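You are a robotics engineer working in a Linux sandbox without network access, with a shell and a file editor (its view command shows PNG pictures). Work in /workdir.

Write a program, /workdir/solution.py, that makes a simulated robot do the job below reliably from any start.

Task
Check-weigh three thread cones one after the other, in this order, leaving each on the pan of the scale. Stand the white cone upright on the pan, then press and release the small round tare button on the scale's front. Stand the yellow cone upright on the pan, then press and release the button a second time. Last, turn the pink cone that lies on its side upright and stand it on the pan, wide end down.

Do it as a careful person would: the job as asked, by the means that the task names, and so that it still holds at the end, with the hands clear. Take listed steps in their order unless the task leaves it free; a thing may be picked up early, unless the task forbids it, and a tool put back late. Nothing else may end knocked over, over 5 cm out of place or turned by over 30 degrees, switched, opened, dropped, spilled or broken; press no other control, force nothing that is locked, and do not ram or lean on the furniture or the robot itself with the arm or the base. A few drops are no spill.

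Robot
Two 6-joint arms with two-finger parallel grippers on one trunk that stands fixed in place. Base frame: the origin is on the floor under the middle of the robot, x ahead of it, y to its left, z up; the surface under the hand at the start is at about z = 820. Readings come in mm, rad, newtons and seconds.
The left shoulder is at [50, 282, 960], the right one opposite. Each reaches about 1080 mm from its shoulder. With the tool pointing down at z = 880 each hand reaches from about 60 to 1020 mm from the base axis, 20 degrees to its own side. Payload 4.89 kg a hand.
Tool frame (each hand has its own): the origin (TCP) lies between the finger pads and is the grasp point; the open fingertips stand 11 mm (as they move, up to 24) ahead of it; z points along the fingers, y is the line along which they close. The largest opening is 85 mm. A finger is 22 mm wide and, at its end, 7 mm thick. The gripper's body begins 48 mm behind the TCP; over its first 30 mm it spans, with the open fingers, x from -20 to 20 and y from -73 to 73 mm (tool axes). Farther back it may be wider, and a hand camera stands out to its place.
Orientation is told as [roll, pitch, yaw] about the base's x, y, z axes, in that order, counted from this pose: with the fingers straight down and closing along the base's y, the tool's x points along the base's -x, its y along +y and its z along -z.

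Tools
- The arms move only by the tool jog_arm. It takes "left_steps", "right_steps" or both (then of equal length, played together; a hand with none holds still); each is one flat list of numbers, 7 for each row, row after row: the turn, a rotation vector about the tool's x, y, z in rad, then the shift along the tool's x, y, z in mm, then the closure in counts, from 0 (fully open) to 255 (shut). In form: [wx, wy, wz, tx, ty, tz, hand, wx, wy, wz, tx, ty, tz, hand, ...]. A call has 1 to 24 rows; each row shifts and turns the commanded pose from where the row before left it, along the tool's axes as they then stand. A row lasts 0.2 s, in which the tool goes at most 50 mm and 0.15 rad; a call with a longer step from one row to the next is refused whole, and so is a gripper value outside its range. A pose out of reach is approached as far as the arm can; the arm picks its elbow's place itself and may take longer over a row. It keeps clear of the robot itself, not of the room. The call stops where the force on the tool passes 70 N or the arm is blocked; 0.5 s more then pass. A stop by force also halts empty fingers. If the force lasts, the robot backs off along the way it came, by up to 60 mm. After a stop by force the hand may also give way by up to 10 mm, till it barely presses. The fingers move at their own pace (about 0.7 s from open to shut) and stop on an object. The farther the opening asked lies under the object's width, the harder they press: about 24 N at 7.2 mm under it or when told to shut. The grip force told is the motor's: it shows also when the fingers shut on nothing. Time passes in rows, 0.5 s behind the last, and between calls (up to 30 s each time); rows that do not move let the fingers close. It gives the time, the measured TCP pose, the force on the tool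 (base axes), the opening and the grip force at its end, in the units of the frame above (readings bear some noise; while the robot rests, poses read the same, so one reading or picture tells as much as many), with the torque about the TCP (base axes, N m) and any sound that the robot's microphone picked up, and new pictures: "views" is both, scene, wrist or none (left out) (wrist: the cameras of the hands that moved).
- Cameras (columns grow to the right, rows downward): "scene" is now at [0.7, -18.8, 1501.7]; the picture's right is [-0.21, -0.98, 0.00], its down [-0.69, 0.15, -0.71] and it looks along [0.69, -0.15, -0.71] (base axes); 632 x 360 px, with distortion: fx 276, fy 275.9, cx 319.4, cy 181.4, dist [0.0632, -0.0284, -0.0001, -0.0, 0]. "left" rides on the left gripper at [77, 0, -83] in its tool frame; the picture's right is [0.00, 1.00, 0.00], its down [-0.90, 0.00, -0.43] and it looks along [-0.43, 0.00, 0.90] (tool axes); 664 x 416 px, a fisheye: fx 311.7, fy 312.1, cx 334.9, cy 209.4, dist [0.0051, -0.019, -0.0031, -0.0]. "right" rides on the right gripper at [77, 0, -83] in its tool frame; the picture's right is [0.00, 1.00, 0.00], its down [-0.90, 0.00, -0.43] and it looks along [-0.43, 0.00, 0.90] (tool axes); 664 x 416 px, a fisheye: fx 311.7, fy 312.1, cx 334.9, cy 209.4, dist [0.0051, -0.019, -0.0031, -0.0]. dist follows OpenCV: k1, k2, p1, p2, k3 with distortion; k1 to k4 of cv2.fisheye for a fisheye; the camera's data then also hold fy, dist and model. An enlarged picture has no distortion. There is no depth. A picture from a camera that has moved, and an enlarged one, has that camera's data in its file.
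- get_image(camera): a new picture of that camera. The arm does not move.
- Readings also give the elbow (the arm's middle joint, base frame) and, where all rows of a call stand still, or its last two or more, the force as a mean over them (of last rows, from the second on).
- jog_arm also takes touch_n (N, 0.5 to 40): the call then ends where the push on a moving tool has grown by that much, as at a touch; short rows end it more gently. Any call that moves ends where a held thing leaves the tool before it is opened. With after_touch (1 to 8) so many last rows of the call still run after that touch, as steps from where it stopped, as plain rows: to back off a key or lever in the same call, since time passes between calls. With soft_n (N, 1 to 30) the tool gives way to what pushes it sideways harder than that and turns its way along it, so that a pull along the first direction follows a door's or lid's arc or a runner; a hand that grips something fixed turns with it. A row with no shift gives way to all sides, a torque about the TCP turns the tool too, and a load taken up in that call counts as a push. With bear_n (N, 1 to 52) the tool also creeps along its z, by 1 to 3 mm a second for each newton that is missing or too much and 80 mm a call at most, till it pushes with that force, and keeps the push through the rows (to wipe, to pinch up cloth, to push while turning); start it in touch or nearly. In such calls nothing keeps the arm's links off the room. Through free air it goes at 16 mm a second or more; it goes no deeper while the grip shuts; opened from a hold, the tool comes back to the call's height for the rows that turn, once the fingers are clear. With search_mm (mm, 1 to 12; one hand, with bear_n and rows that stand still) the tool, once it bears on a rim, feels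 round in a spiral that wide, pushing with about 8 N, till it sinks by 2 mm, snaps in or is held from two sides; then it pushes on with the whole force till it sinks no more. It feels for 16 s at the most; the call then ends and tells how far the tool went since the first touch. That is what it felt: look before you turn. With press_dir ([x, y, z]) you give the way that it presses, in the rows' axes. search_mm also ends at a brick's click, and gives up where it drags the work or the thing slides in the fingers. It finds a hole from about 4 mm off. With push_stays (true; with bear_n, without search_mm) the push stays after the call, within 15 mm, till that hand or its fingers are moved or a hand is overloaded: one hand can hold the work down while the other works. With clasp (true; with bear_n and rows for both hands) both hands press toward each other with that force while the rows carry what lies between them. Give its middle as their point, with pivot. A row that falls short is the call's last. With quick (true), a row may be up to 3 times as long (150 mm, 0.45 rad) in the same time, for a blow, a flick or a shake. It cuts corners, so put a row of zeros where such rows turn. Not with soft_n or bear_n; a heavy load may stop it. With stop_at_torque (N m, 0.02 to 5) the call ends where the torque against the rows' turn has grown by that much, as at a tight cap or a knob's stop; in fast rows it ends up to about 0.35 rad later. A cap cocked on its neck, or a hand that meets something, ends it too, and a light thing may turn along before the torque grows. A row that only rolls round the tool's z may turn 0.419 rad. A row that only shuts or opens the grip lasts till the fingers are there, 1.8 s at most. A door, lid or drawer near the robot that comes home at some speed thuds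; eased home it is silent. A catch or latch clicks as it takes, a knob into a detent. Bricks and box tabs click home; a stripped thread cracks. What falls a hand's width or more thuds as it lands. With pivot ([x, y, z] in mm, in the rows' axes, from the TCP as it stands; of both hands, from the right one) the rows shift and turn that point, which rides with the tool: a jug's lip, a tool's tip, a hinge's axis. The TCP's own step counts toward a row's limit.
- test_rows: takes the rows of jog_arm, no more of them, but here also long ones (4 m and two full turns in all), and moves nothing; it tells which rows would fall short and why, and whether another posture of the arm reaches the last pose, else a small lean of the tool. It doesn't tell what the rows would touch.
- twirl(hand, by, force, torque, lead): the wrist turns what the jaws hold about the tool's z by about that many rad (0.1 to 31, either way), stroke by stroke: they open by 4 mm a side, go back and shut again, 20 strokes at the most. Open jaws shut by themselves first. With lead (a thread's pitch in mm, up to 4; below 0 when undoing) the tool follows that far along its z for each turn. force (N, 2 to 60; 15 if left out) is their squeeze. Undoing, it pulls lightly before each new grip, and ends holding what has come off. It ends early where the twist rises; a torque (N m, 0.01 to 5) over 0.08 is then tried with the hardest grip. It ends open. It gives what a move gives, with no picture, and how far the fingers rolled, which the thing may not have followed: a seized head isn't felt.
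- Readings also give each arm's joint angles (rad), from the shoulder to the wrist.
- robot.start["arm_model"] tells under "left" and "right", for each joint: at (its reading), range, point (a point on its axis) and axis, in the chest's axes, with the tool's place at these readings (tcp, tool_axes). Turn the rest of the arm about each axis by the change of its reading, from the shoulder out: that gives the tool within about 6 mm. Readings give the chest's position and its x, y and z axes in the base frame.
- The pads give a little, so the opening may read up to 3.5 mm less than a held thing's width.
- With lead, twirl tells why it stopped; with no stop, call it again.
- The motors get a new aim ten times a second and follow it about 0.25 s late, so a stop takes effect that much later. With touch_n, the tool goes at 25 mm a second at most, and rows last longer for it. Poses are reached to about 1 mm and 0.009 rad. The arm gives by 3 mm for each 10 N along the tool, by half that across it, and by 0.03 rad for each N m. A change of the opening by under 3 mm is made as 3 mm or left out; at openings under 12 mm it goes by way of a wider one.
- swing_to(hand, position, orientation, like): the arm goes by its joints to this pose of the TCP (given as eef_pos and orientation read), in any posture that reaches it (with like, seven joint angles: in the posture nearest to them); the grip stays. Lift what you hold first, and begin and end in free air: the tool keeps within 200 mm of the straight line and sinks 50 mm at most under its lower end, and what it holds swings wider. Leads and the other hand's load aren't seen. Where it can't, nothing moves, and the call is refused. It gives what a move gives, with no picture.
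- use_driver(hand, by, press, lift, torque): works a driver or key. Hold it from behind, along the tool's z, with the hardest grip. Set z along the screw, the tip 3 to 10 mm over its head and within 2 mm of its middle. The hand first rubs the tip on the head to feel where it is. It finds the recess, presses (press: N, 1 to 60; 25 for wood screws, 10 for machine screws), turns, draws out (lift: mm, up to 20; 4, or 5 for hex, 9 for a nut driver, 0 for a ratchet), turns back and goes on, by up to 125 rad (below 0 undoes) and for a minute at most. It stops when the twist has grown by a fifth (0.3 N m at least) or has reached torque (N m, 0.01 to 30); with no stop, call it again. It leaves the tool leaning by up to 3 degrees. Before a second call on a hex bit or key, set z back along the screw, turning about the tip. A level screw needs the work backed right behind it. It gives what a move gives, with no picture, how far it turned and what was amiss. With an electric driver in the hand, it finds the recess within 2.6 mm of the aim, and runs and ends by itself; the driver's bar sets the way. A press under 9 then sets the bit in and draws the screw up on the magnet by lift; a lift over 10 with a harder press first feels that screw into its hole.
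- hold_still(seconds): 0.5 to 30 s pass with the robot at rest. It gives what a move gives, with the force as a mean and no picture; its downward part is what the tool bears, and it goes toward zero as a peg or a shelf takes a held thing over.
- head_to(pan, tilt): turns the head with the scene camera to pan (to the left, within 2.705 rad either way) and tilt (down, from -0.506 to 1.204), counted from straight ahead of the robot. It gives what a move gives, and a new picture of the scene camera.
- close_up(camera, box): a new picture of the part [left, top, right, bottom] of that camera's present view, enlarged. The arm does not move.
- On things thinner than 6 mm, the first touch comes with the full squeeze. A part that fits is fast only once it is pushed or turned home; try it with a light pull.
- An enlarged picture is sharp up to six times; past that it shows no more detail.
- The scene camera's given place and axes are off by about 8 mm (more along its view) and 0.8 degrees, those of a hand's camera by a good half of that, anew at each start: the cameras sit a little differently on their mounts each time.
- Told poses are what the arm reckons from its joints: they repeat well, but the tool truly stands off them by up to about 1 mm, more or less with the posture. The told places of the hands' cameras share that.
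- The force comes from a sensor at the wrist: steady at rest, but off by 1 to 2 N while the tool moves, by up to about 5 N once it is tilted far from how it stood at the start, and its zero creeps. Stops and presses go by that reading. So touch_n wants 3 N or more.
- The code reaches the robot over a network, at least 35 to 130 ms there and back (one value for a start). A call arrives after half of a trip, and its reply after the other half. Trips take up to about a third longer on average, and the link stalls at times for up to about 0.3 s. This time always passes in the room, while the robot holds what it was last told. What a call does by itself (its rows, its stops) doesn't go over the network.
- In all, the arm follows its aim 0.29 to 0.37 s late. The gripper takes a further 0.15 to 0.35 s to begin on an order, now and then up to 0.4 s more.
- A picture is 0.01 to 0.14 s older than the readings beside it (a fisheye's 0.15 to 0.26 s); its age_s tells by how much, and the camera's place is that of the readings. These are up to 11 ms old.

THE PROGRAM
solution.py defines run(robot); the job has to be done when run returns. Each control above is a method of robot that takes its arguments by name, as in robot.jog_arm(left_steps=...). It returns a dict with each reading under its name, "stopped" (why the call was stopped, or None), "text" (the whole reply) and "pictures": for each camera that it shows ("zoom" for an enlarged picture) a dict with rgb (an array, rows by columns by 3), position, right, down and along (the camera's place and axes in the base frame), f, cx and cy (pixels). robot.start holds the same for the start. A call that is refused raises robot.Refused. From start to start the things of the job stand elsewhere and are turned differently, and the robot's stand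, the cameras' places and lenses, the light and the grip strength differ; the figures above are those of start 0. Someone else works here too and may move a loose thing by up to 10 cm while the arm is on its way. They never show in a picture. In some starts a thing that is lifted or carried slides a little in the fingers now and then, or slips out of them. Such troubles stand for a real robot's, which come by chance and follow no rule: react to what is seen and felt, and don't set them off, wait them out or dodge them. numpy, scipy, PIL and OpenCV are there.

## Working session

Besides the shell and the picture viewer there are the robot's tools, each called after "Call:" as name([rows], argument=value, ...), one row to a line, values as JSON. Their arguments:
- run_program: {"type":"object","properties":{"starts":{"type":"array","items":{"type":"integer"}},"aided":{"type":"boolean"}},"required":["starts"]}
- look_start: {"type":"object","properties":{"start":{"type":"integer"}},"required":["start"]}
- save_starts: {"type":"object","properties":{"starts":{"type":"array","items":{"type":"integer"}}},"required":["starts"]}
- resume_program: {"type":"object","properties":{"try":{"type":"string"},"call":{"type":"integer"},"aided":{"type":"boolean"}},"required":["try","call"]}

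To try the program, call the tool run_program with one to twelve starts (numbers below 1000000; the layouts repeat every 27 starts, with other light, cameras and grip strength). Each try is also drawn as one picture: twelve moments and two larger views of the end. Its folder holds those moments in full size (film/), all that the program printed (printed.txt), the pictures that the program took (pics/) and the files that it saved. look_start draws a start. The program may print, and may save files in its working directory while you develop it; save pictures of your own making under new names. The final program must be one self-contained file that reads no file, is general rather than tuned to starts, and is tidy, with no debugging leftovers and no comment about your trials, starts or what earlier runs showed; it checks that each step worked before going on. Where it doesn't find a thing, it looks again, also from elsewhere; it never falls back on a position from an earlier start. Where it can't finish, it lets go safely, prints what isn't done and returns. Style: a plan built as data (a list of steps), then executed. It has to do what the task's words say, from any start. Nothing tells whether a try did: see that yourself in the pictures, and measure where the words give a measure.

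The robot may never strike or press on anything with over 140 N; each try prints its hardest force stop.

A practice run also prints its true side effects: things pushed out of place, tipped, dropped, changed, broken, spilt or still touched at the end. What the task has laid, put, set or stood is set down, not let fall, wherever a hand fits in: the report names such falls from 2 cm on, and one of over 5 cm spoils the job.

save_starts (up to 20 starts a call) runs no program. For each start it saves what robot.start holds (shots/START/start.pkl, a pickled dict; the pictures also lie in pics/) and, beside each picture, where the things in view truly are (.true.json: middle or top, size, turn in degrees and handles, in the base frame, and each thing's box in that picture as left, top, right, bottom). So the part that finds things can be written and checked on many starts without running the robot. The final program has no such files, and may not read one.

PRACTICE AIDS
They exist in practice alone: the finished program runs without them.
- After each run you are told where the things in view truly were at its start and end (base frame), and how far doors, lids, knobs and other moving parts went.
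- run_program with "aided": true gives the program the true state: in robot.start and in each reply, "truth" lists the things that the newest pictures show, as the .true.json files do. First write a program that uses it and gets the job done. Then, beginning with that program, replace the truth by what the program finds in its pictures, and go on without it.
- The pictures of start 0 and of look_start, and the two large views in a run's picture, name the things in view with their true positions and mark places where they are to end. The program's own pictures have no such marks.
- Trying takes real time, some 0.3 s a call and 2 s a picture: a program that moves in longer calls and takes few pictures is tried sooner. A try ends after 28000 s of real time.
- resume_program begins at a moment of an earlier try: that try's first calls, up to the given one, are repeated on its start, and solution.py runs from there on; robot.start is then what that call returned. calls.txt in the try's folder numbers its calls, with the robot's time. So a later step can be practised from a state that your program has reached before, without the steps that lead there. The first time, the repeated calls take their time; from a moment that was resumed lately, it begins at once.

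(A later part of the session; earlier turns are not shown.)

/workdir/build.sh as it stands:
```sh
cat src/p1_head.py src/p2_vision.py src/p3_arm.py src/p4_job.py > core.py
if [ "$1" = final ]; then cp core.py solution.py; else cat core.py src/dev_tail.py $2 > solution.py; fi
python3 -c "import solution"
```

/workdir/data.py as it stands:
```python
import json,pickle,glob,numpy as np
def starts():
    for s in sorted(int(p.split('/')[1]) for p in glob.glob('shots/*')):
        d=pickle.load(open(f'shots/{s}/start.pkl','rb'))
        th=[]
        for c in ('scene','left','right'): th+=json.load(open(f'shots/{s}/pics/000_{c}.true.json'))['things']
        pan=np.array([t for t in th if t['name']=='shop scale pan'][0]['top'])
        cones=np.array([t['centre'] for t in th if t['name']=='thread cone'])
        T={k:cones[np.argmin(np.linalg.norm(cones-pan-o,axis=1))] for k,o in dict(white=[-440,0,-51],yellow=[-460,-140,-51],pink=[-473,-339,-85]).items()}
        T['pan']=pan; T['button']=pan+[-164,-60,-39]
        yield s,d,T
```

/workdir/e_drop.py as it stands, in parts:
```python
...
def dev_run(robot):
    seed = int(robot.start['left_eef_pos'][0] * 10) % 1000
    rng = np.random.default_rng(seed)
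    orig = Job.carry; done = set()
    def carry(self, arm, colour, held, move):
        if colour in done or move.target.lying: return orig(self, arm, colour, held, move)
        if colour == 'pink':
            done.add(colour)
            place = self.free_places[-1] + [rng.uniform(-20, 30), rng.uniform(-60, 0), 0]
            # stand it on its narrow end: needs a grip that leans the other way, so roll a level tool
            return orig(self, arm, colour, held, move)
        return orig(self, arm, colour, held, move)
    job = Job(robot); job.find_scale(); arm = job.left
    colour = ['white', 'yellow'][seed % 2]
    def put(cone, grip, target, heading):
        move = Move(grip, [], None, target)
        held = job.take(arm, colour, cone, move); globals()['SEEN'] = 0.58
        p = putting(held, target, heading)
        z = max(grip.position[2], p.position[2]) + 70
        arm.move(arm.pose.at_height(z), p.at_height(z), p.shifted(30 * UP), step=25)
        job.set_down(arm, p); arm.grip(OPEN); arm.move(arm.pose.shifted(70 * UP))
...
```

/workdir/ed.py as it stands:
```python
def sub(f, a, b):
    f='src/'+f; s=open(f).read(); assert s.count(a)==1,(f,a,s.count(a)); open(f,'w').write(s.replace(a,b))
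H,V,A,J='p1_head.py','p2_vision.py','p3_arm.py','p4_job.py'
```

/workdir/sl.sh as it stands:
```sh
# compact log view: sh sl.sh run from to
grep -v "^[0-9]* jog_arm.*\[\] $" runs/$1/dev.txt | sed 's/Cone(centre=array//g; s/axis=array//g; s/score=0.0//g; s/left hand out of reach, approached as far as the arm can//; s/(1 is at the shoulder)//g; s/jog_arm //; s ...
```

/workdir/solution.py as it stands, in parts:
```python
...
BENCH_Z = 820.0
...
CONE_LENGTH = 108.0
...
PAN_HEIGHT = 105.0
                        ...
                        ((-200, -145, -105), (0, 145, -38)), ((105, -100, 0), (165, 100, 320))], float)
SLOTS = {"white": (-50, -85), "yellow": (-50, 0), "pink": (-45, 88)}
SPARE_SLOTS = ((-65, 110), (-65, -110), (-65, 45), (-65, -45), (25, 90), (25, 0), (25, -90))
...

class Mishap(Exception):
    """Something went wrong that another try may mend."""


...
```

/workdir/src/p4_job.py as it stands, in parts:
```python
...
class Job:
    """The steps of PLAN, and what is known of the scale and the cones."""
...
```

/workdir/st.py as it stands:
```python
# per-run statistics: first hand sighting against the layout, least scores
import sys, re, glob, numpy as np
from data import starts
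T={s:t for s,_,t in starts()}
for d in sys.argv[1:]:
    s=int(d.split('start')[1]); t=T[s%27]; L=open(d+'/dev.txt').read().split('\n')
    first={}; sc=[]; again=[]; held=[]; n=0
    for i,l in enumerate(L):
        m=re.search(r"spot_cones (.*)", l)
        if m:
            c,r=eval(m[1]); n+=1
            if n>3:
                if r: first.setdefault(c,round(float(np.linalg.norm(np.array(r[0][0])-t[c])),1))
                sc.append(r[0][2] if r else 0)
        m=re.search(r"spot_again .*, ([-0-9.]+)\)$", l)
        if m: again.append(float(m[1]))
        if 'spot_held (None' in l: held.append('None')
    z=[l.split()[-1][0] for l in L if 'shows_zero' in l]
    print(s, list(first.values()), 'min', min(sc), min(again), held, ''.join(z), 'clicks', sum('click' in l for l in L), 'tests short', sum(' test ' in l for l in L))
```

Call:
run_program(starts=[27,28,29,30,31,32,33,34,35,36])

```text
start 27: the program ran to its end; ended at 191 s after 108 calls; force stops 0; side effects: none; picture: runs/024_start27/film.png
truly, at the start (base frame, mm): thread cone middle [419.0, 137.0, 874.0], turned 43.0 degrees; shop scale pan top [860.0, 120.0, 925.0], turned -90.0 degrees; shop scale tare button middle [696.0, 60.0, 884.0], slid to -0.0 (shut 0.0, open 2.0); thread cone middle [383.0, -3.0, 874.0], turned 41.0 degrees; thread cone middle [387.0, -219.0, 840.0], turned 180.0 degrees; spent cardboard core middle [560.0, 250.0, 874.0], turned 180.0 degrees; rubber stamp middle [560.0, -170.0, 859.0], turned -90.0 degrees; thread cone middle [560.0, -370.0, 874.0], turned 180.0 degrees; nail brush middle [570.0, 140.0, 837.0], turned -90.0 degrees; thread cone middle [640.0, -360.0, 874.0], turned -130.0 degrees
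truly, at the end (base frame, mm): thread cone middle [810.0, 37.0, 979.0], turned 54.0 degrees; shop scale pan top [860.0, 120.0, 925.0], turned -90.0 degrees; shop scale tare button middle [696.0, 60.0, 884.0], slid to -0.0 (shut 0.0, open 2.0); thread cone middle [807.0, 123.0, 979.0], turned 69.0 degrees; thread cone middle [812.0, 209.0, 979.0], turned 179.0 degrees; spent cardboard core middle [560.0, 250.0, 874.0], turned 180.0 degrees
truly, parts that move: shop scale tare button slides from 0 (shut) to 2 (open) mm: -0 at the start, -0 to 1.6 on the way, -0 at the end; lid turns from 0 (shut) to 130 (open) degrees: -0 at the start, -0 to -0 on the way, -0 at the end; supplies drawer slides from 0 (shut) to 320 (open) mm: 0 at the start, 0 to 0 on the way, 0 at the end; light switch rocker turns from -7 (shut) to 7 (open) degrees: 7 at the start, 7 to 7 on the way, 7 at the end
done: leave all three cones standing on the pan, hands clear

start 28: the program ran to its end; ended at 205 s after 106 calls; force stops 0; side effects: none; picture: runs/024_start28/film.png
truly, at the start (base frame, mm): thread cone middle [360.0, 136.0, 874.0], turned 122.0 degrees; shop scale pan top [810.0, 120.0, 925.0], turned -90.0 degrees; shop scale tare button middle [646.0, 60.0, 884.0], slid to -0.0 (shut 0.0, open 2.0); thread cone middle [368.0, -6.0, 874.0], turned 52.0 degrees; thread cone middle [337.0, -219.0, 840.0], turned 180.0 degrees; rubber stamp middle [510.0, -170.0, 859.0], turned -90.0 degrees; thread cone middle [510.0, -370.0, 874.0], turned 180.0 degrees; thread cone middle [590.0, -360.0, 874.0], turned -130.0 degrees; thread cone middle [670.0, -270.0, 874.0], turned 70.0 degrees; thread cone middle [670.0, -350.0, 874.0], turned -80.0 degrees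; thread cone middle [534.0, -460.0, 877.0], turned -142.0 degrees; ink pad middle [660.0, -140.0, 828.0], turned -90.0 degrees; thread cone middle [740.0, -255.0, 874.0], turned 170.0 degrees; thread cone middle [585.0, -459.0, 877.0], turned -179.0 degrees; lid middle [647.0, -559.0, 1000.0], turned to 112.0 degrees (shut 0.0, open 130.0); spent cardboard core middle [510.0, 250.0, 874.0], turned 180.0 degrees
truly, at the end (base frame, mm): thread cone middle [760.0, 35.0, 979.0], turned 136.0 degrees; shop scale pan top [810.0, 120.0, 925.0], turned -90.0 degrees; shop scale tare button middle [646.0, 60.0, 884.0], slid to -0.0 (shut 0.0, open 2.0); thread cone middle [759.0, 120.0, 979.0], turned 80.0 degrees; thread cone middle [763.0, 208.0, 979.0], turned 178.0 degrees; spent cardboard core middle [510.0, 250.0, 874.0], turned 180.0 degrees; nail brush middle [520.0, 140.0, 837.0], turned -90.0 degrees
truly, parts that move: shop scale tare button slides from 0 (shut) to 2 (open) mm: -0 at the start, -0 to 1.6 on the way, -0 at the end; lid turns from 0 (shut) to 130 (open) degrees: 112 at the start, -0 to 112 on the way, -0 at the end; supplies drawer slides from 0 (shut) to 320 (open) mm: 0 at the start, 0 to 0 on the way, 0 at the end; light switch rocker turns from -7 (shut) to 7 (open) degrees: 7 at the start, 7 to 7 on the way, 7 at the end
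done: leave all three cones standing on the pan, hands clear

start 29: the program ran to its end; ended at 197 s after 106 calls; force stops 0; side effects: none; picture: runs/024_start29/film.png
truly, at the start (base frame, mm): thread cone middle [405.0, 189.0, 874.0], turned -6.0 degrees; shop scale pan top [860.0, 170.0, 925.0], turned -90.0 degrees; shop scale tare button middle [696.0, 110.0, 884.0], slid to -0.0 (shut 0.0, open 2.0); thread cone middle [400.0, 30.0, 874.0], turned 180.0 degrees; thread cone middle [387.0, -169.0, 840.0], turned 180.0 degrees; rubber stamp middle [560.0, -120.0, 859.0], turned -90.0 degrees; spent cardboard core middle [560.0, 300.0, 874.0], turned 180.0 degrees; index card middle [555.0, 35.0, 821.0], turned -90.0 degrees; nail brush middle [570.0, 190.0, 837.0], turned -90.0 degrees; thread cone middle [560.0, -320.0, 874.0], turned 180.0 degrees; fresh shade label middle [645.0, 35.0, 822.0], turned -90.0 degrees; label backing card middle [645.0, 35.0, 821.0], turned 180.0 degrees; ink pad middle [710.0, -90.0, 828.0], turned -90.0 degrees; thread cone middle [640.0, -310.0, 874.0], turned -130.0 degrees; thread cone middle [720.0, -220.0, 874.0], turned 70.0 degrees
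truly, at the end (base frame, mm): thread cone middle [809.0, 84.0, 979.0], turned -2.0 degrees; shop scale pan top [860.0, 170.0, 925.0], turned -90.0 degrees; shop scale tare button middle [696.0, 110.0, 884.0], slid to -0.0 (shut 0.0, open 2.0); thread cone middle [806.0, 172.0, 979.0], turned -157.0 degrees; thread cone middle [813.0, 259.0, 979.0], turned 178.0 degrees; spent cardboard core middle [560.0, 300.0, 874.0], turned 180.0 degrees; nail brush middle [570.0, 190.0, 837.0], turned -90.0 degrees
truly, parts that move: shop scale tare button slides from 0 (shut) to 2 (open) mm: -0 at the start, -0 to 1.2 on the way, -0 at the end; supplies drawer slides from 0 (shut) to 320 (open) mm: 0 at the start, 0 to 0 on the way, 0 at the end; lid turns from 0 (shut) to 130 (open) degrees: -0 at the start, -0 to -0 on the way, -0 at the end; light switch rocker turns from -7 (shut) to 7 (open) degrees: 7 at the start, 7 to 7 on the way, 7 at the end
done: leave all three cones standing on the pan, hands clear

start 30: the program ran to its end; ended at 191 s after 108 calls; force stops 0; side effects: none; picture: runs/024_start30/film.png
truly, at the start (base frame, mm): thread cone middle [405.0, 103.0, 874.0], turned 136.0 degrees; shop scale pan top [860.0, 120.0, 925.0], turned -90.0 degrees; shop scale tare button middle [696.0, 60.0, 884.0], slid to -0.0 (shut 0.0, open 2.0); thread cone middle [419.0, -33.0, 874.0], turned -117.0 degrees; thread cone middle [387.0, -219.0, 840.0], turned 180.0 degrees; spent cardboard core middle [560.0, 250.0, 874.0], turned 180.0 degrees; nail brush middle [570.0, 140.0, 837.0], turned -90.0 degrees; rubber stamp middle [560.0, -170.0, 859.0], turned -90.0 degrees; thread cone middle [560.0, -370.0, 874.0], turned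 180.0 degrees; index card middle [555.0, -15.0, 821.0], turned -90.0 degrees
truly, at the end (base frame, mm): thread cone middle [807.0, 36.0, 979.0], turned 151.0 degrees; shop scale pan top [860.0, 120.0, 925.0], turned -90.0 degrees; shop scale tare button middle [696.0, 60.0, 884.0], slid to -0.0 (shut 0.0, open 2.0); thread cone middle [807.0, 122.0, 979.0], turned -90.0 degrees; thread cone middle [813.0, 209.0, 979.0], turned 178.0 degrees; spent cardboard core middle [560.0, 250.0, 874.0], turned 180.0 degrees
truly, parts that move: shop scale tare button slides from 0 (shut) to 2 (open) mm: -0 at the start, -0 to 1.3 on the way, -0 at the end; supplies drawer slides from 0 (shut) to 320 (open) mm: 0 at the start, 0 to 0 on the way, 0 at the end; lid turns from 0 (shut) to 130 (open) degrees: -0 at the start, -0 to -0 on the way, -0 at the end; light switch rocker turns from -7 (shut) to 7 (open) degrees: 7 at the start, 7 to 7 on the way, 7 at the end
done: leave all three cones standing on the pan, hands clear

start 31: the program ran to its end; ended at 208 s after 108 calls; force stops 0; side effects: none; picture: runs/024_start31/film.png
truly, at the start (base frame, mm): thread cone middle [425.0, 108.0, 874.0], turned -19.0 degrees; shop scale pan top [860.0, 120.0, 925.0], turned -90.0 degrees; shop scale tare button middle [696.0, 60.0, 884.0], slid to -0.0 (shut 0.0, open 2.0); thread cone middle [400.0, -20.0, 874.0], turned 180.0 degrees; thread cone middle [387.0, -219.0, 840.0], turned 180.0 degrees; thread cone middle [560.0, -370.0, 874.0], turned 180.0 degrees; rubber stamp middle [560.0, -170.0, 859.0], turned -90.0 degrees; spent cardboard core middle [560.0, 250.0, 874.0], turned 180.0 degrees; thread cone middle [640.0, -360.0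, 874.0], turned -130.0 degrees; nail brush middle [570.0, 140.0, 837.0], turned -90.0 degrees; thread cone middle [720.0, -270.0, 874.0], turned 70.0 degrees; thread cone middle [584.0, -460.0, 877.0], turned -142.0 degrees; thread cone middle [720.0, -350.0, 874.0], turned -80.0 degrees; thread cone middle [635.0, -459.0, 877.0], turned -179.0 degrees; ink pad middle [710.0, -140.0, 828.0], turned -90.0 degrees; thread cone middle [584.0, -510.0, 877.0], turned -68.0 degrees
truly, at the end (base frame, mm): thread cone middle [812.0, 38.0, 979.0], turned -4.0 degrees; shop scale pan top [860.0, 120.0, 925.0], turned -90.0 degrees; shop scale tare button middle [696.0, 60.0, 884.0], slid to -0.0 (shut 0.0, open 2.0); thread cone middle [807.0, 122.0, 979.0], turned -152.0 degrees; thread cone middle [813.0, 211.0, 979.0], turned 179.0 degrees; spent cardboard core middle [560.0, 250.0, 874.0], turned 180.0 degrees
truly, parts that move: shop scale tare button slides from 0 (shut) to 2 (open) mm: -0 at the start, -0 to 1.7 on the way, -0 at the end; supplies drawer slides from 0 (shut) to 320 (open) mm: 0 at the start, 0 to 0 on the way, 0 at the end; lid turns from 0 (shut) to 130 (open) degrees: -0 at the start, -0 to -0 on the way, -0 at the end; light switch rocker turns from -7 (shut) to 7 (open) degrees: 7 at the start, 7 to 7 on the way, 7 at the end
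done: leave all three cones standing on the pan, hands clear

start 32: the program ran to its end; ended at 217 s after 120 calls; force stops 0; side effects: none; picture: runs/024_start32/film.png
truly, at the start (base frame, mm): thread cone middle [384.0, 153.0, 874.0], turned -33.0 degrees; shop scale pan top [810.0, 170.0, 925.0], turned -90.0 degrees; shop scale tare button middle [646.0, 110.0, 884.0], slid to -0.0 (shut 0.0, open 2.0); thread cone middle [350.0, 30.0, 874.0], turned 180.0 degrees; thread cone middle [337.0, -169.0, 840.0], turned 180.0 degrees; spent cardboard core middle [510.0, 300.0, 874.0], turned 180.0 degrees; nail brush middle [520.0, 190.0, 837.0], turned -90.0 degrees; rubber stamp middle [510.0, -120.0, 859.0], turned -90.0 degrees; shop scale middle [790.0, 170.0, 1030.0], turned -90.0 degrees; thread cone middle [510.0, -320.0, 874.0], turned 180.0 degrees; thread cone middle [670.0, -220.0, 874.0], turned 70.0 degrees; index card middle [505.0, 35.0, 821.0], turned -90.0 degrees; thread cone middle [590.0, -310.0, 874.0], turned -130.0 degrees; ink pad middle [660.0, -90.0, 828.0], turned -90.0 degrees; fresh shade label middle [595.0, 35.0, 822.0], turned -90.0 degrees; label backing card middle [595.0, 35.0, 821.0], turned 180.0 degrees
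truly, at the end (base frame, mm): thread cone middle [756.0, 84.0, 979.0], turned -21.0 degrees; shop scale pan top [810.0, 170.0, 925.0], turned -90.0 degrees; shop scale tare button middle [646.0, 110.0, 884.0], slid to -0.0 (shut 0.0, open 2.0); thread cone middle [757.0, 172.0, 979.0], turned -152.0 degrees; thread cone middle [763.0, 259.0, 979.0], turned 178.0 degrees; spent cardboard core middle [510.0, 300.0, 874.0], turned 180.0 degrees; nail brush middle [520.0, 190.0, 837.0], turned -90.0 degrees
truly, parts that move: shop scale tare button slides from 0 (shut) to 2 (open) mm: -0 at the start, -0 to 1.7 on the way, -0 at the end; lid turns from 0 (shut) to 130 (open) degrees: -0 at the start, -0 to -0 on the way, -0 at the end; light switch rocker turns from -7 (shut) to 7 (open) degrees: 7 at the start, 7 to 7 on the way, 7 at the end
yellow cone: the cone slipped out
done: leave all three cones standing on the pan, hands clear

start 33: the program ran to its end; ended at 197 s after 106 calls; force stops 0; side effects: none; picture: runs/024_start33/film.png
truly, at the start (base frame, mm): thread cone middle [364.0, 186.0, 874.0], turned 146.0 degrees; shop scale pan top [810.0, 170.0, 925.0], turned -90.0 degrees; shop scale tare button middle [646.0, 110.0, 884.0], slid to -0.0 (shut 0.0, open 2.0); thread cone middle [347.0, 38.0, 874.0], turned -19.0 degrees; thread cone middle [337.0, -169.0, 840.0], turned 180.0 degrees; spent cardboard core middle [510.0, 300.0, 874.0], turned 180.0 degrees; nail brush middle [520.0, 190.0, 837.0], turned -90.0 degrees; rubber stamp middle [510.0, -120.0, 859.0], turned -90.0 degrees; thread cone middle [510.0, -320.0, 874.0], turned 180.0 degrees; thread cone middle [670.0, -220.0, 874.0], turned 70.0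 degrees; index card middle [505.0, 35.0, 821.0], turned -90.0 degrees; thread cone middle [590.0, -310.0, 874.0], turned -130.0 degrees; ink pad middle [660.0, -90.0, 828.0], turned -90.0 degrees; shop scale middle [790.0, 170.0, 1030.0], turned -90.0 degrees; fresh shade label middle [595.0, 35.0, 822.0], turned -90.0 degrees; label backing card middle [595.0, 35.0, 821.0], turned 180.0 degrees
truly, at the end (base frame, mm): thread cone middle [761.0, 87.0, 979.0], turned 152.0 degrees; shop scale pan top [810.0, 170.0, 925.0], turned -90.0 degrees; shop scale tare button middle [646.0, 110.0, 884.0], slid to -0.0 (shut 0.0, open 2.0); thread cone middle [757.0, 173.0, 979.0], turned 7.0 degrees; thread cone middle [763.0, 259.0, 979.0], turned 178.0 degrees; spent cardboard core middle [510.0, 300.0, 874.0], turned 180.0 degrees; nail brush middle [520.0, 190.0, 837.0], turned -90.0 degrees
truly, parts that move: shop scale tare button slides from 0 (shut) to 2 (open) mm: -0 at the start, -0 to 1.2 on the way, -0 at the end; lid turns from 0 (shut) to 130 (open) degrees: -0 at the start, -0 to -0 on the way, -0 at the end; light switch rocker turns from -7 (shut) to 7 (open) degrees: 7 at the start, 7 to 7 on the way, 7 at the end
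done: leave all three cones standing on the pan, hands clear

start 34: the program ran to its end; ended at 194 s after 108 calls; force stops 0; side effects: none; picture: runs/024_start34/film.png
truly, at the start (base frame, mm): thread cone middle [420.0, 120.0, 874.0], turned 180.0 degrees; shop scale pan top [860.0, 120.0, 925.0], turned -90.0 degrees; shop scale tare button middle [696.0, 60.0, 884.0], slid to -0.0 (shut 0.0, open 2.0); thread cone middle [390.0, -29.0, 874.0], turned -51.0 degrees; thread cone middle [387.0, -219.0, 840.0], turned 180.0 degrees; spent cardboard core middle [560.0, 250.0, 874.0], turned 180.0 degrees; nail brush middle [570.0, 140.0, 837.0], turned -90.0 degrees; rubber stamp middle [560.0, -170.0, 859.0], turned -90.0 degrees; thread cone middle [560.0, -370.0, 874.0], turned 180.0 degrees; thread cone middle [640.0, -360.0, 874.0], turned -130.0 degrees; thread cone middle [720.0, -270.0, 874.0], turned 70.0 degrees; thread cone middle [720.0, -350.0, 874.0], turned -80.0 degrees; thread cone middle [584.0, -460.0, 877.0], turned -142.0 degrees; thread cone middle [790.0, -255.0, 874.0], turned 170.0 degrees; thread cone middle [635.0, -459.0, 877.0], turned -179.0 degrees; ink pad middle [710.0, -140.0, 828.0], turned -90.0 degrees
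truly, at the end (base frame, mm): thread cone middle [811.0, 33.0, 979.0], turned -168.0 degrees; shop scale pan top [860.0, 120.0, 925.0], turned -90.0 degrees; shop scale tare button middle [696.0, 60.0, 884.0], slid to -0.0 (shut 0.0, open 2.0); thread cone middle [809.0, 121.0, 979.0], turned -22.0 degrees; thread cone middle [813.0, 207.0, 979.0], turned 178.0 degrees; spent cardboard core middle [560.0, 250.0, 874.0], turned 180.0 degrees
truly, parts that move: shop scale tare button slides from 0 (shut) to 2 (open) mm: -0 at the start, -0 to 1.7 on the way, -0 at the end; supplies drawer slides from 0 (shut) to 320 (open) mm: 0 at the start, 0 to 0 on the way, 0 at the end; lid turns from 0 (shut) to 130 (open) degrees: -0 at the start, -0 to -0 on the way, -0 at the end; light switch rocker turns from -7 (shut) to 7 (open) degrees: 7 at the start, 7 to 7 on the way, 7 at the end
done: leave all three cones standing on the pan, hands clear

start 35: the program ran to its end; ended at 269 s after 152 calls; force stops 0; side effects: none; picture: runs/024_start35/film.png
truly, at the start (base frame, mm): thread cone middle [370.0, 120.0, 874.0], turned 180.0 degrees; shop scale pan top [810.0, 120.0, 925.0], turned -90.0 degrees; shop scale tare button middle [646.0, 60.0, 884.0], slid to -0.0 (shut 0.0, open 2.0); thread cone middle [340.0, -17.0, 874.0], turned -22.0 degrees; thread cone middle [337.0, -219.0, 840.0], turned 180.0 degrees; spent cardboard core middle [510.0, 250.0, 874.0], turned 180.0 degrees; rubber stamp middle [510.0, -170.0, 859.0], turned -90.0 degrees; thread cone middle [510.0, -370.0, 874.0], turned 180.0 degrees; thread cone middle [670.0, -270.0, 874.0], turned 70.0 degrees; thread cone middle [590.0, -360.0, 874.0], turned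 -130.0 degrees; thread cone middle [670.0, -350.0, 874.0], turned -80.0 degrees; nail brush middle [520.0, 140.0, 837.0], turned -90.0 degrees; ink pad middle [660.0, -140.0, 828.0], turned -90.0 degrees; thread cone middle [740.0, -255.0, 874.0], turned 170.0 degrees; shop scale middle [790.0, 120.0, 1030.0], turned -90.0 degrees; thread cone middle [534.0, -460.0, 877.0], turned -142.0 degrees
truly, at the end (base frame, mm): thread cone middle [758.0, 38.0, 979.0], turned -163.0 degrees; shop scale pan top [810.0, 120.0, 925.0], turned -90.0 degrees; shop scale tare button middle [646.0, 60.0, 884.0], slid to -0.0 (shut 0.0, open 2.0); thread cone middle [759.0, 121.0, 979.0], turned 10.0 degrees; thread cone middle [757.0, 212.0, 979.0], turned 149.0 degrees; spent cardboard core middle [510.0, 250.0, 874.0], turned 180.0 degrees; nail brush middle [520.0, 140.0, 837.0], turned -90.0 degrees
truly, parts that move: shop scale tare button slides from 0 (shut) to 2 (open) mm: -0 at the start, -0 to 1.3 on the way, -0 at the end; lid turns from 0 (shut) to 130 (open) degrees: -0 at the start, -0 to -0 on the way, -0 at the end; light switch rocker turns from -7 (shut) to 7 (open) degrees: 7 at the start, 7 to 7 on the way, 7 at the end
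pink cone: the cone slipped out
pink cone: the cone slipped out
pink cone: the cone slipped out
done: leave all three cones standing on the pan, hands clear

start 36: the program ran to its end; ended at 200 s after 108 calls; force stops 0; side effects: none; picture: runs/024_start36/film.png
truly, at the start (base frame, mm): thread cone middle [402.0, 109.0, 874.0], turned 61.0 degrees; shop scale pan top [860.0, 120.0, 925.0], turned -90.0 degrees; shop scale tare button middle [696.0, 60.0, 884.0], slid to -0.0 (shut 0.0, open 2.0); thread cone middle [400.0, -20.0, 874.0], turned 180.0 degrees; thread cone middle [387.0, -219.0, 840.0], turned 180.0 degrees; spent cardboard core middle [560.0, 250.0, 874.0], turned 180.0 degrees; nail brush middle [570.0, 140.0, 837.0], turned -90.0 degrees; rubber stamp middle [560.0, -170.0, 859.0], turned -90.0 degrees; thread cone middle [560.0, -370.0, 874.0], turned -180.0 degrees
truly, at the end (base frame, mm): thread cone middle [809.0, 35.0, 979.0], turned 75.0 degrees; shop scale pan top [860.0, 120.0, 925.0], turned -90.0 degrees; shop scale tare button middle [696.0, 60.0, 884.0], slid to -0.0 (shut 0.0, open 2.0); thread cone middle [808.0, 123.0, 979.0], turned -152.0 degrees; thread cone middle [814.0, 208.0, 979.0], turned 178.0 degrees; spent cardboard core middle [560.0, 250.0, 874.0], turned 180.0 degrees
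truly, parts that move: shop scale tare button slides from 0 (shut) to 2 (open) mm: -0 at the start, -0 to 1.3 on the way, -0 at the end; supplies drawer slides from 0 (shut) to 320 (open) mm: 0 at the start, 0 to 0 on the way, 0 at the end; lid turns from 0 (shut) to 130 (open) degrees: -0 at the start, -0 to -0 on the way, -0 at the end; light switch rocker turns from -7 (shut) to 7 (open) degrees: 7 at the start, 7 to 7 on the way, 7 at the end
done: leave all three cones standing on the pan, hands clear
```

```bash
cd /workdir && sh sl.sh 024_start35 "second time" "wide end" 135 | grep -v "test\|spot_again\|hold_still" | grep -v "\['left'\] *$"; python3 st.py runs/023_* runs/024_* | cut -c1-170
```

```text
PRINT done: press and release the tare button a second time
   > spot_cones ('pink', [([337.4, -218.4, 840.5], -115, 0.82), ([337.8, -216.9, 840.5], 72, 0.63), ([347.9, -199.6, 874.0], 'up', 0.45
88 153.1 l [336.1, -219.9, 985.4] [0.0, 0.623, -2.005] w 20.4 F [0.8, -1.4, -0.1] [] ['stopped in row 6 (left hand): the held thing lef
PRINT pink cone: the cone slipped out
   > spot_cones ('pink', [([369.2, -158.8, 840.5], -117, 0.83), ([368.6, -159.0, 840.5], 68, 0.63), ([379.2, -137.6, 874.0], 'up', 0.44
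   > spot_cones ('pink', [([369.5, -158.5, 840.5], -117, 0.82), ([369.7, -157.6, 840.5], 69, 0.63), ([379.9, -141.3, 874.0], 'up', 0.49
105 179.5 l [369.4, -160.6, 951.4] [0.004, 0.629, -2.046] w 2.2 F [0.3, -1.4, 0.2] [] ['stopped in row 4 (left hand): the held thing le
PRINT pink cone: the cone slipped out
   > spot_cones ('pink', [([376.6, -143.2, 840.5], -116, 0.82), ([376.7, -143.0, 840.5], 70, 0.64), ([387.3, -125.7, 874.0], 'up', 0.46
119 203.7 l [376.4, -144.3, 1006.1] [-0.007, 0.623, -2.04] w 18.1 F [0.4, -1.5, -0.8] [] ['stopped in row 6 (left hand): the held thing
PRINT pink cone: the cone slipped out
   > spot_cones ('pink', [([381.1, -132.0, 840.5], -116, 0.82), ([381.2, -131.7, 840.5], 71, 0.64), ([390.8, -114.3, 874.0], 'up', 0.48
   > spot_held (([-2.85,  0.  ,  9.08]), ([-0.87,  0.  , -0.49]), ), ([-3.69, -0.  ,  6.34]), ([-0.85, -0.  , -0.52]), ))
136 243.2 l [754.6, 212.2, 983.8] [0.002, -1.016, -0.182] w 42.9 F [-0.2, 0.2, 0.7] [] ["stopped in row 19 (left hand): the force on th
   > spot_held (([-2.95,  0.  ,  9.46]), ([-0.86,  0.  , -0.51]), ), ([-2.85,  0.  ,  9.08]), ([-0.87,  0.  , -0.49]), ))
   > spot_cones ('pink', [([758.3, 212.7, 979.0], 'up', 0.85), ([771.1, 218.7, 945.5], 25, 0.34), ([768.3, 212.2, 979.0], 'inv', 0.33)]
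PRINT done: stand the pink cone on the pan, wide end down
26 [0.9, 0.7, 1.4] min 0.74 0.82 [] TT clicks 2 tests short 0
27 [0.5, 0.5, 0.7] min 0.77 0.84 [] TT clicks 2 tests short 2
28 [0.7, 0.5, 0.7] min 0.75 0.83 [] TT clicks 2 tests short 0
29 [0.1, 0.1, 0.9] min 0.75 0.83 [] TT clicks 2 tests short 0
30 [0.7, 0.9, 0.9] min 0.66 0.75 [] TT clicks 2 tests short 2
31 [0.6, 0.8, 1.4] min 0.75 0.83 [] TT clicks 2 tests short 2
32 [1.8, 0.5, 1.3] min 0.69 0.77 [] TT clicks 2 tests short 0
33 [0.0, 0.2, 1.0] min 0.74 0.81 [] TT clicks 2 tests short 0
34 [1.1, 0.8, 1.3] min 0.76 0.82 [] TT clicks 2 tests short 2
35 [1.1, 0.6, 0.9] min 0.74 0.83 [] TT clicks 2 tests short 0
36 [0.5, 0.4, 1.5] min 0.69 0.79 [] TT clicks 2 tests short 2
```

View /workdir/runs/024_start35/film.png

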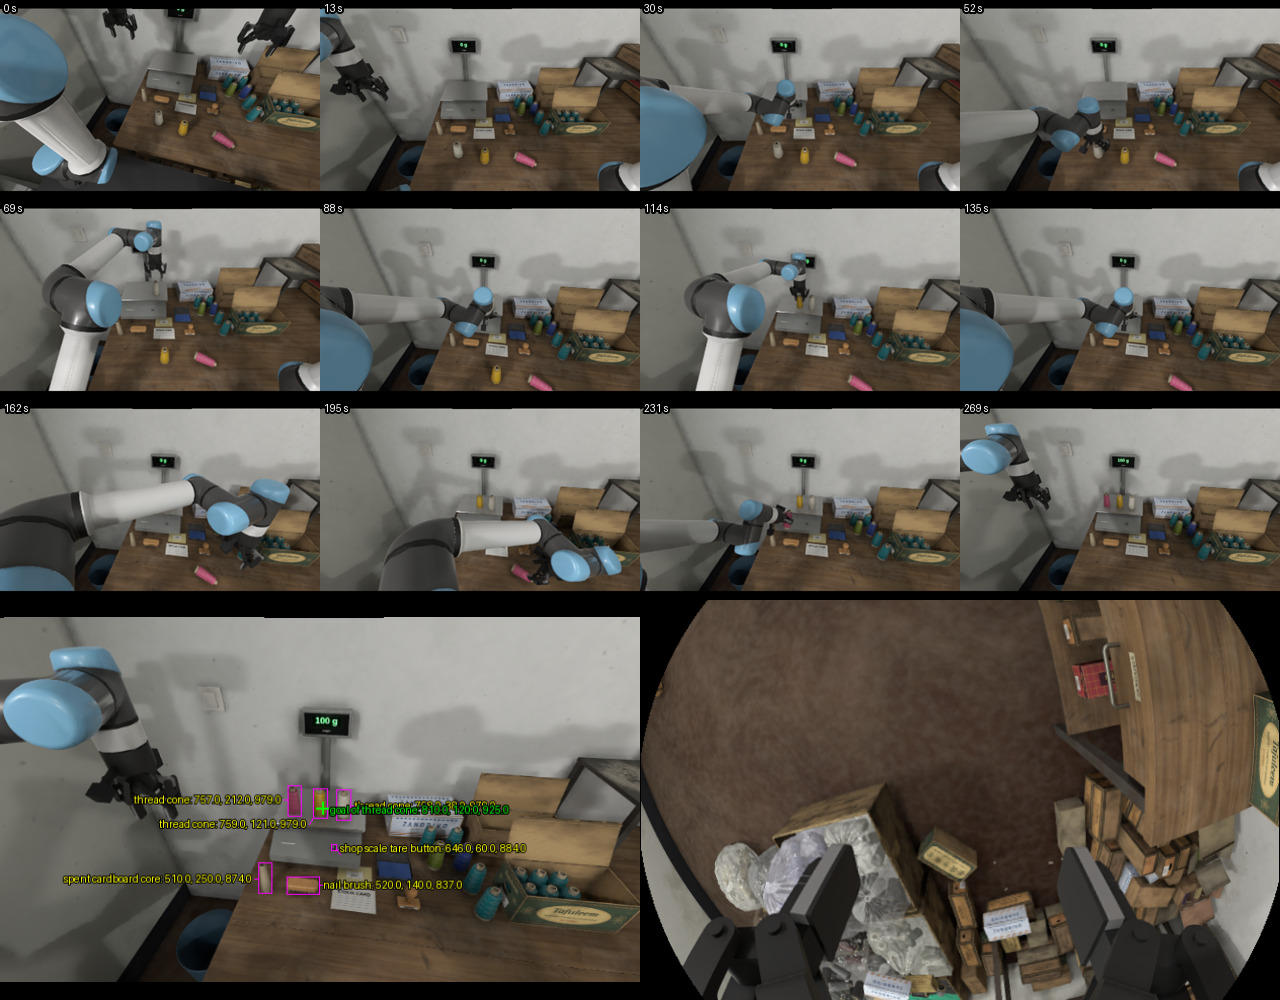

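```bash
cd /workdir && python3 - <<'EOF'
from ed import *
s=open('src/'+H).read()
a=s.index('SLOTS = {'); b=s.index('class Mishap')
s=s[:a]+'''# Places for the cones on the pan, in the scale's axes.
SLOTS = {"white": (-50, -85), "yellow": (-50, 0), "pink": (-45, 88)}
SPARE_SLOTS = ((-65, 110), (-65, -110), (-65, 45), (-65, -45), (25, 90), (25, 0), (25, -90))

HOVER = 32.0                        # a carried cone's height over the pan
TRAVEL_Z = BENCH_Z + PAN_HEIGHT + CONE_LENGTH + HOVER
GRIP_HEIGHT = 76.0                  # where a standing cone is held
LAYING_LEANS = (-1.1, 0.66)         # the hand's utmost lean at the bench: camera above, camera below
MARGINS = (8, 1, -6)                # room asked for around the hand's (generous) bulk, in turn
REACH_FROM_ABOVE = 780.0            # from the shoulder, with the fingers straight down
OPEN, AJAR, SHUT = 76.0, 62.0, 0.0  # openings of the gripper
SHUT_TIPS = 23.0                    # how far the shut fingertips stand ahead of the TCP
SEEN, GLIMPSED = 0.58, 0.43         # scores of a cone's fit to a picture: sure, and worth heeding
ROWS = 24                           # the most that one call takes
ATTEMPTS = 12                       # for each cone


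'''+s[b:]
open('src/'+H,'w').write(s)
EOF
sh build.sh final; python3 - <<'EOF'
import ast,re,collections
src=open('/workdir/solution.py').read(); t=ast.parse(src)
defs=set()
for n in ast.walk(t):
    if isinstance(n,(ast.FunctionDef,ast.ClassDef)): defs.add(n.name)
    if isinstance(n,ast.Name) and isinstance(n.ctx,ast.Store): defs.add(n.id)
    if isinstance(n,ast.alias): defs.add((n.asname or n.name))
w=collections.Counter(re.findall(r'\w+',src))
print('used once:',[d for d in defs if w[d]<2])
for f in ast.walk(t):
    if isinstance(f,ast.FunctionDef):
        names={n.id for n in ast.walk(f) if isinstance(n,ast.Name) and isinstance(n.ctx,ast.Load)}
        un=[a.arg for a in f.args.args if a.arg not in names and a.arg not in('self','cls')]
        un+=[n.id for n in ast.walk(f) if isinstance(n,ast.Name) and isinstance(n.ctx,ast.Store) and n.id not in names and n.id!='_']
        if un: print(f.name,un)
print(len(src.splitlines()), max(map(len,src.splitlines())))
EOF
grep -n -i "open(\|pickle\|truth\|debug\|start [0-9]\|trial\|dev" solution.py; grep -n "#" solution.py | cut -c1-150; sed -n '/^# -* ways to take/,/^class Job/p' solution.py
```

```text
used once: []
1056 115
29:# A cone's parts, each as circles: (height over the wide end, radius).
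37:# The scale in its own axes: origin in the middle of the pan's top, x to its back.
43:# The outline of its front, each edge as: from, to, points on it, the way out of the body.
47:# Its bulk as boxes (low corner, high corner): body with pan, front in two steps, display.
50:# Places for the cones on the pan, in the scale's axes.
54:HOVER = 32.0                        # a carried cone's height over the pan
56:GRIP_HEIGHT = 76.0                  # where a standing cone is held
57:LAYING_LEANS = (-1.1, 0.66)         # the hand's utmost lean at the bench: camera above, camera below
58:MARGINS = (8, 1, -6)                # room asked for around the hand's (generous) bulk, in turn
59:REACH_FROM_ABOVE = 780.0            # from the shoulder, with the fingers straight down
60:OPEN, AJAR, SHUT = 76.0, 62.0, 0.0  # openings of the gripper
61:SHUT_TIPS = 23.0                    # how far the shut fingertips stand ahead of the TCP
62:SEEN, GLIMPSED = 0.58, 0.43         # scores of a cone's fit to a picture: sure, and worth heeding
63:ROWS = 24                           # the most that one call takes
64:ATTEMPTS = 12                       # for each cone
79:# ---------------------------------------------------------------- geometry
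197:# ---------------------------------------------------------------- pictures
269:            # White thread is far less warm than wood, and a little warmer than steel or card.
337:    # Flat things such as cards pass more easily for a lying cone than for a standing one.
383:    # A cone looks much the same either way round, so a close call goes to the smaller swing.
389:    # Only the wide end, when it faces the camera, hides the thread.
477:# ---------------------------------------------------------------- arms
616:# ---------------------------------------------------------------- ways to take and put a cone
674:# ---------------------------------------------------------------- the job
687:    # ----- looking
815:    # ----- planning
905:    # ----- handling
# ---------------------------------------------------------------- ways to take and put a cone

def grips(arm, cone, leans):
    """Tool poses that hold a cone: by its top if it stands, else across its middle.

    A cone on its narrow end is taken aslant, so that it can be laid down.  For a
    lying cone a positive lean points the fingers toward the wide end, so that
    they come from above once it stands.
    """
    yaws = arm.ahead(cone.centre) + np.array([0.0, 0.6, -0.6, 1.2, -1.2, 1.7, -1.7])
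    if cone.upright:
        return [Pose(cone.at(GRIP_HEIGHT), tool_axes(yaw, lean)) for lean in (0.0, 0.35) for yaw in yaws]
    if not cone.lying:
        return [Pose(cone.at(42) - 7 * level(yaw), tool_axes(yaw, 0.8)) for yaw in yaws]
    heading, dip = heading_of(cone.axis), np.arcsin(-cone.axis[2])
    return [Pose(cone.at(55) + 7 * UP, axes) for lean in leans
            for axes in (tool_axes(heading, -(lean - dip)), tool_axes(heading + np.pi, lean - dip))]


def way_in(grip, cone):
    """From the pose for a last look at a cone to the grip."""
    if not cone.lying:
        return [grip.shifted(68 * UP), grip]
    return [grip.back(60).shifted(25 * UP), grip.back(30).shifted(8 * UP), grip]


def way_out(put, cone):
    """Where the open hand goes after it has set a cone down."""
    return put.shifted(64 * UP) if put.axes[2, 2] < -0.9 or cone.lying else put.back(85)


def putting(held, target, heading):
    """The tool pose that brings a held cone to a target, leaning along a heading or against it."""
    poses = []
    for yaw in (heading, heading + np.pi):
        tilt = np.arctan2(target.axis @ level(yaw), target.axis[2])
        lean = wrap(np.arctan2(-held.axis[0], -held.axis[2]) - tilt)
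        axes = tool_axes(yaw, np.clip(lean, *LAYING_LEANS) if target.lying else lean)
        poses.append(Pose(target.centre - axes @ held.centre, axes))
    if target.lying:
        pose = max(poses, key=lambda pose: pose.give(held).axis @ target.axis)
        return pose.shifted((target.bottom - pose.give(held).bottom) * UP)
    return poses[int(poses[0].axes[:, 2] @ level(heading) < -0.2)]


@dataclass
class Move:
    """One way to take a cone and set it down elsewhere."""
    grip: Pose
    carry: list
    put: Pose
    target: Cone

    def suits(self, held):
        """Whether a cone, held so, would stay as it is put."""
        return self.target.lying or self.put.give(held).axis[2] > np.cos(0.18)


# ---------------------------------------------------------------- the job

class Job:
```

```bash
cd /workdir && python3 - <<'EOF'
s=open('e_drop.py').read()
a=s.index('    orig = Job.carry'); b=s.index('    job = Job(robot)')
open('e_drop.py','w').write(s[:a]+s[b:])
EOF
sh build.sh dev e_drop.py
```

```text
(no output)
```

Call:
run_program(starts=[28])

```text
start 28: the program ran to its end; ended at 339 s after 159 calls; force stops 0; side effects: none; picture: runs/025_start28/film.png
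truly, at the start (base frame, mm): thread cone middle [360.0, 136.0, 874.0], turned 122.0 degrees; shop scale pan top [810.0, 120.0, 925.0], turned -90.0 degrees; shop scale tare button middle [646.0, 60.0, 884.0], slid to -0.0 (shut 0.0, open 2.0); thread cone middle [368.0, -6.0, 874.0], turned 52.0 degrees; thread cone middle [337.0, -219.0, 840.0], turned 180.0 degrees; rubber stamp middle [510.0, -170.0, 859.0], turned -90.0 degrees; thread cone middle [510.0, -370.0, 874.0], turned 180.0 degrees; thread cone middle [590.0, -360.0, 874.0], turned -130.0 degrees; thread cone middle [670.0, -270.0, 874.0], turned 70.0 degrees; thread cone middle [670.0, -350.0, 874.0], turned -80.0 degrees; thread cone middle [534.0, -460.0, 877.0], turned -142.0 degrees; ink pad middle [660.0, -140.0, 828.0], turned -90.0 degrees; thread cone middle [740.0, -255.0, 874.0], turned 170.0 degrees; thread cone middle [585.0, -459.0, 877.0], turned -179.0 degrees; lid middle [647.0, -559.0, 1000.0], turned to 112.0 degrees (shut 0.0, open 130.0); spent cardboard core middle [510.0, 250.0, 874.0], turned 180.0 degrees
truly, at the end (base frame, mm): thread cone middle [761.0, 34.0, 979.0], turned 136.0 degrees; shop scale pan top [810.0, 120.0, 925.0], turned -90.0 degrees; shop scale tare button middle [646.0, 60.0, 884.0], slid to -0.0 (shut 0.0, open 2.0); thread cone middle [761.0, 120.0, 979.0], turned -93.0 degrees; thread cone middle [765.0, 209.0, 979.0], turned 178.0 degrees; spent cardboard core middle [510.0, 250.0, 874.0], turned 180.0 degrees; nail brush middle [520.0, 140.0, 837.0], turned -90.0 degrees
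truly, parts that move: shop scale tare button slides from 0 (shut) to 2 (open) mm: -0 at the start, -0 to 1.6 on the way, -0 at the end; lid turns from 0 (shut) to 130 (open) degrees: 112 at the start, -0 to 112 on the way, -0 at the end; supplies drawer slides from 0 (shut) to 320 (open) mm: 0 at the start, 0 to 0 on the way, 0 at the end; light switch rocker turns from -7 (shut) to 7 (open) degrees: 7 at the start, 7 to 7 on the way, 7 at the end
inverted yellow Cone(centre=array([369.42,  -8.34, 874.  ]), axis=array([ 0.,  0., -1.]), score=np.float64(0.917850156789046))
```

```bash
cd /workdir && sh build.sh final && md5sum solution.py && tail -14 solution.py
```

```text
63b06f7c8d58a358e48789f7658d5f18  solution.py
        raise GiveUp("the cones do not stay standing")


def run(robot):
    job = Job(robot)
    for done, (step, arguments, words) in enumerate(PLAN):
        try:
            getattr(job, step)(*arguments)
        except (GiveUp, Mishap, robot.Refused) as trouble:
            for arm in (job.left, job.right):
                job.let_go(arm)
            print(f"Stopped: {trouble}. Not done: {'; '.join(words for _, _, words in PLAN[done:])}.")
            return
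        print(f"done: {words}")
```

Call:
run_program(starts=[1009])

```text
start 1009: the program ran to its end; ended at 196 s after 106 calls; force stops 0; side effects: none; picture: runs/026_start1009/film.png
truly, at the start (base frame, mm): thread cone middle [364.0, 109.0, 874.0], turned -79.0 degrees; shop scale pan top [810.0, 120.0, 925.0], turned -90.0 degrees; shop scale tare button middle [646.0, 60.0, 884.0], slid to -0.0 (shut 0.0, open 2.0); thread cone middle [345.0, -12.0, 874.0], turned -7.0 degrees; thread cone middle [337.0, -219.0, 840.0], turned 180.0 degrees; spent cardboard core middle [510.0, 250.0, 874.0], turned 180.0 degrees; thread cone middle [670.0, -270.0, 874.0], turned 70.0 degrees; rubber stamp middle [510.0, -170.0, 859.0], turned -90.0 degrees; thread cone middle [590.0, -360.0, 874.0], turned -130.0 degrees; nail brush middle [520.0, 140.0, 837.0], turned -90.0 degrees; thread cone middle [510.0, -370.0, 874.0], turned 180.0 degrees; thread cone middle [670.0, -350.0, 874.0], turned -80.0 degrees; thread cone middle [740.0, -255.0, 874.0], turned 170.0 degrees; ink pad middle [660.0, -140.0, 828.0], turned -90.0 degrees; thread cone middle [745.0, -340.0, 874.0], turned 120.0 degrees; thread cone middle [585.0, -459.0, 877.0], turned -179.0 degrees
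truly, at the end (base frame, mm): thread cone middle [761.0, 36.0, 979.0], turned -61.0 degrees; shop scale pan top [810.0, 120.0, 925.0], turned -90.0 degrees; shop scale tare button middle [646.0, 60.0, 884.0], slid to -0.0 (shut 0.0, open 2.0); thread cone middle [757.0, 121.0, 979.0], turned 24.0 degrees; thread cone middle [762.0, 208.0, 979.0], turned 179.0 degrees; spent cardboard core middle [510.0, 250.0, 874.0], turned 180.0 degrees; nail brush middle [520.0, 140.0, 837.0], turned -90.0 degrees
truly, parts that move: shop scale tare button slides from 0 (shut) to 2 (open) mm: -0 at the start, -0 to 1.3 on the way, -0 at the end; lid turns from 0 (shut) to 130 (open) degrees: -0 at the start, -0 to -0 on the way, -0 at the end; light switch rocker turns from -7 (shut) to 7 (open) degrees: 7 at the start, 7 to 7 on the way, 7 at the end
done: find the scale
done: stand the white cone on the pan
done: press and release the tare button
done: stand the yellow cone on the pan
done: press and release the tare button a second time
done: stand the pink cone on the pan, wide end down
done: leave all three cones standing on the pan, hands clear
```

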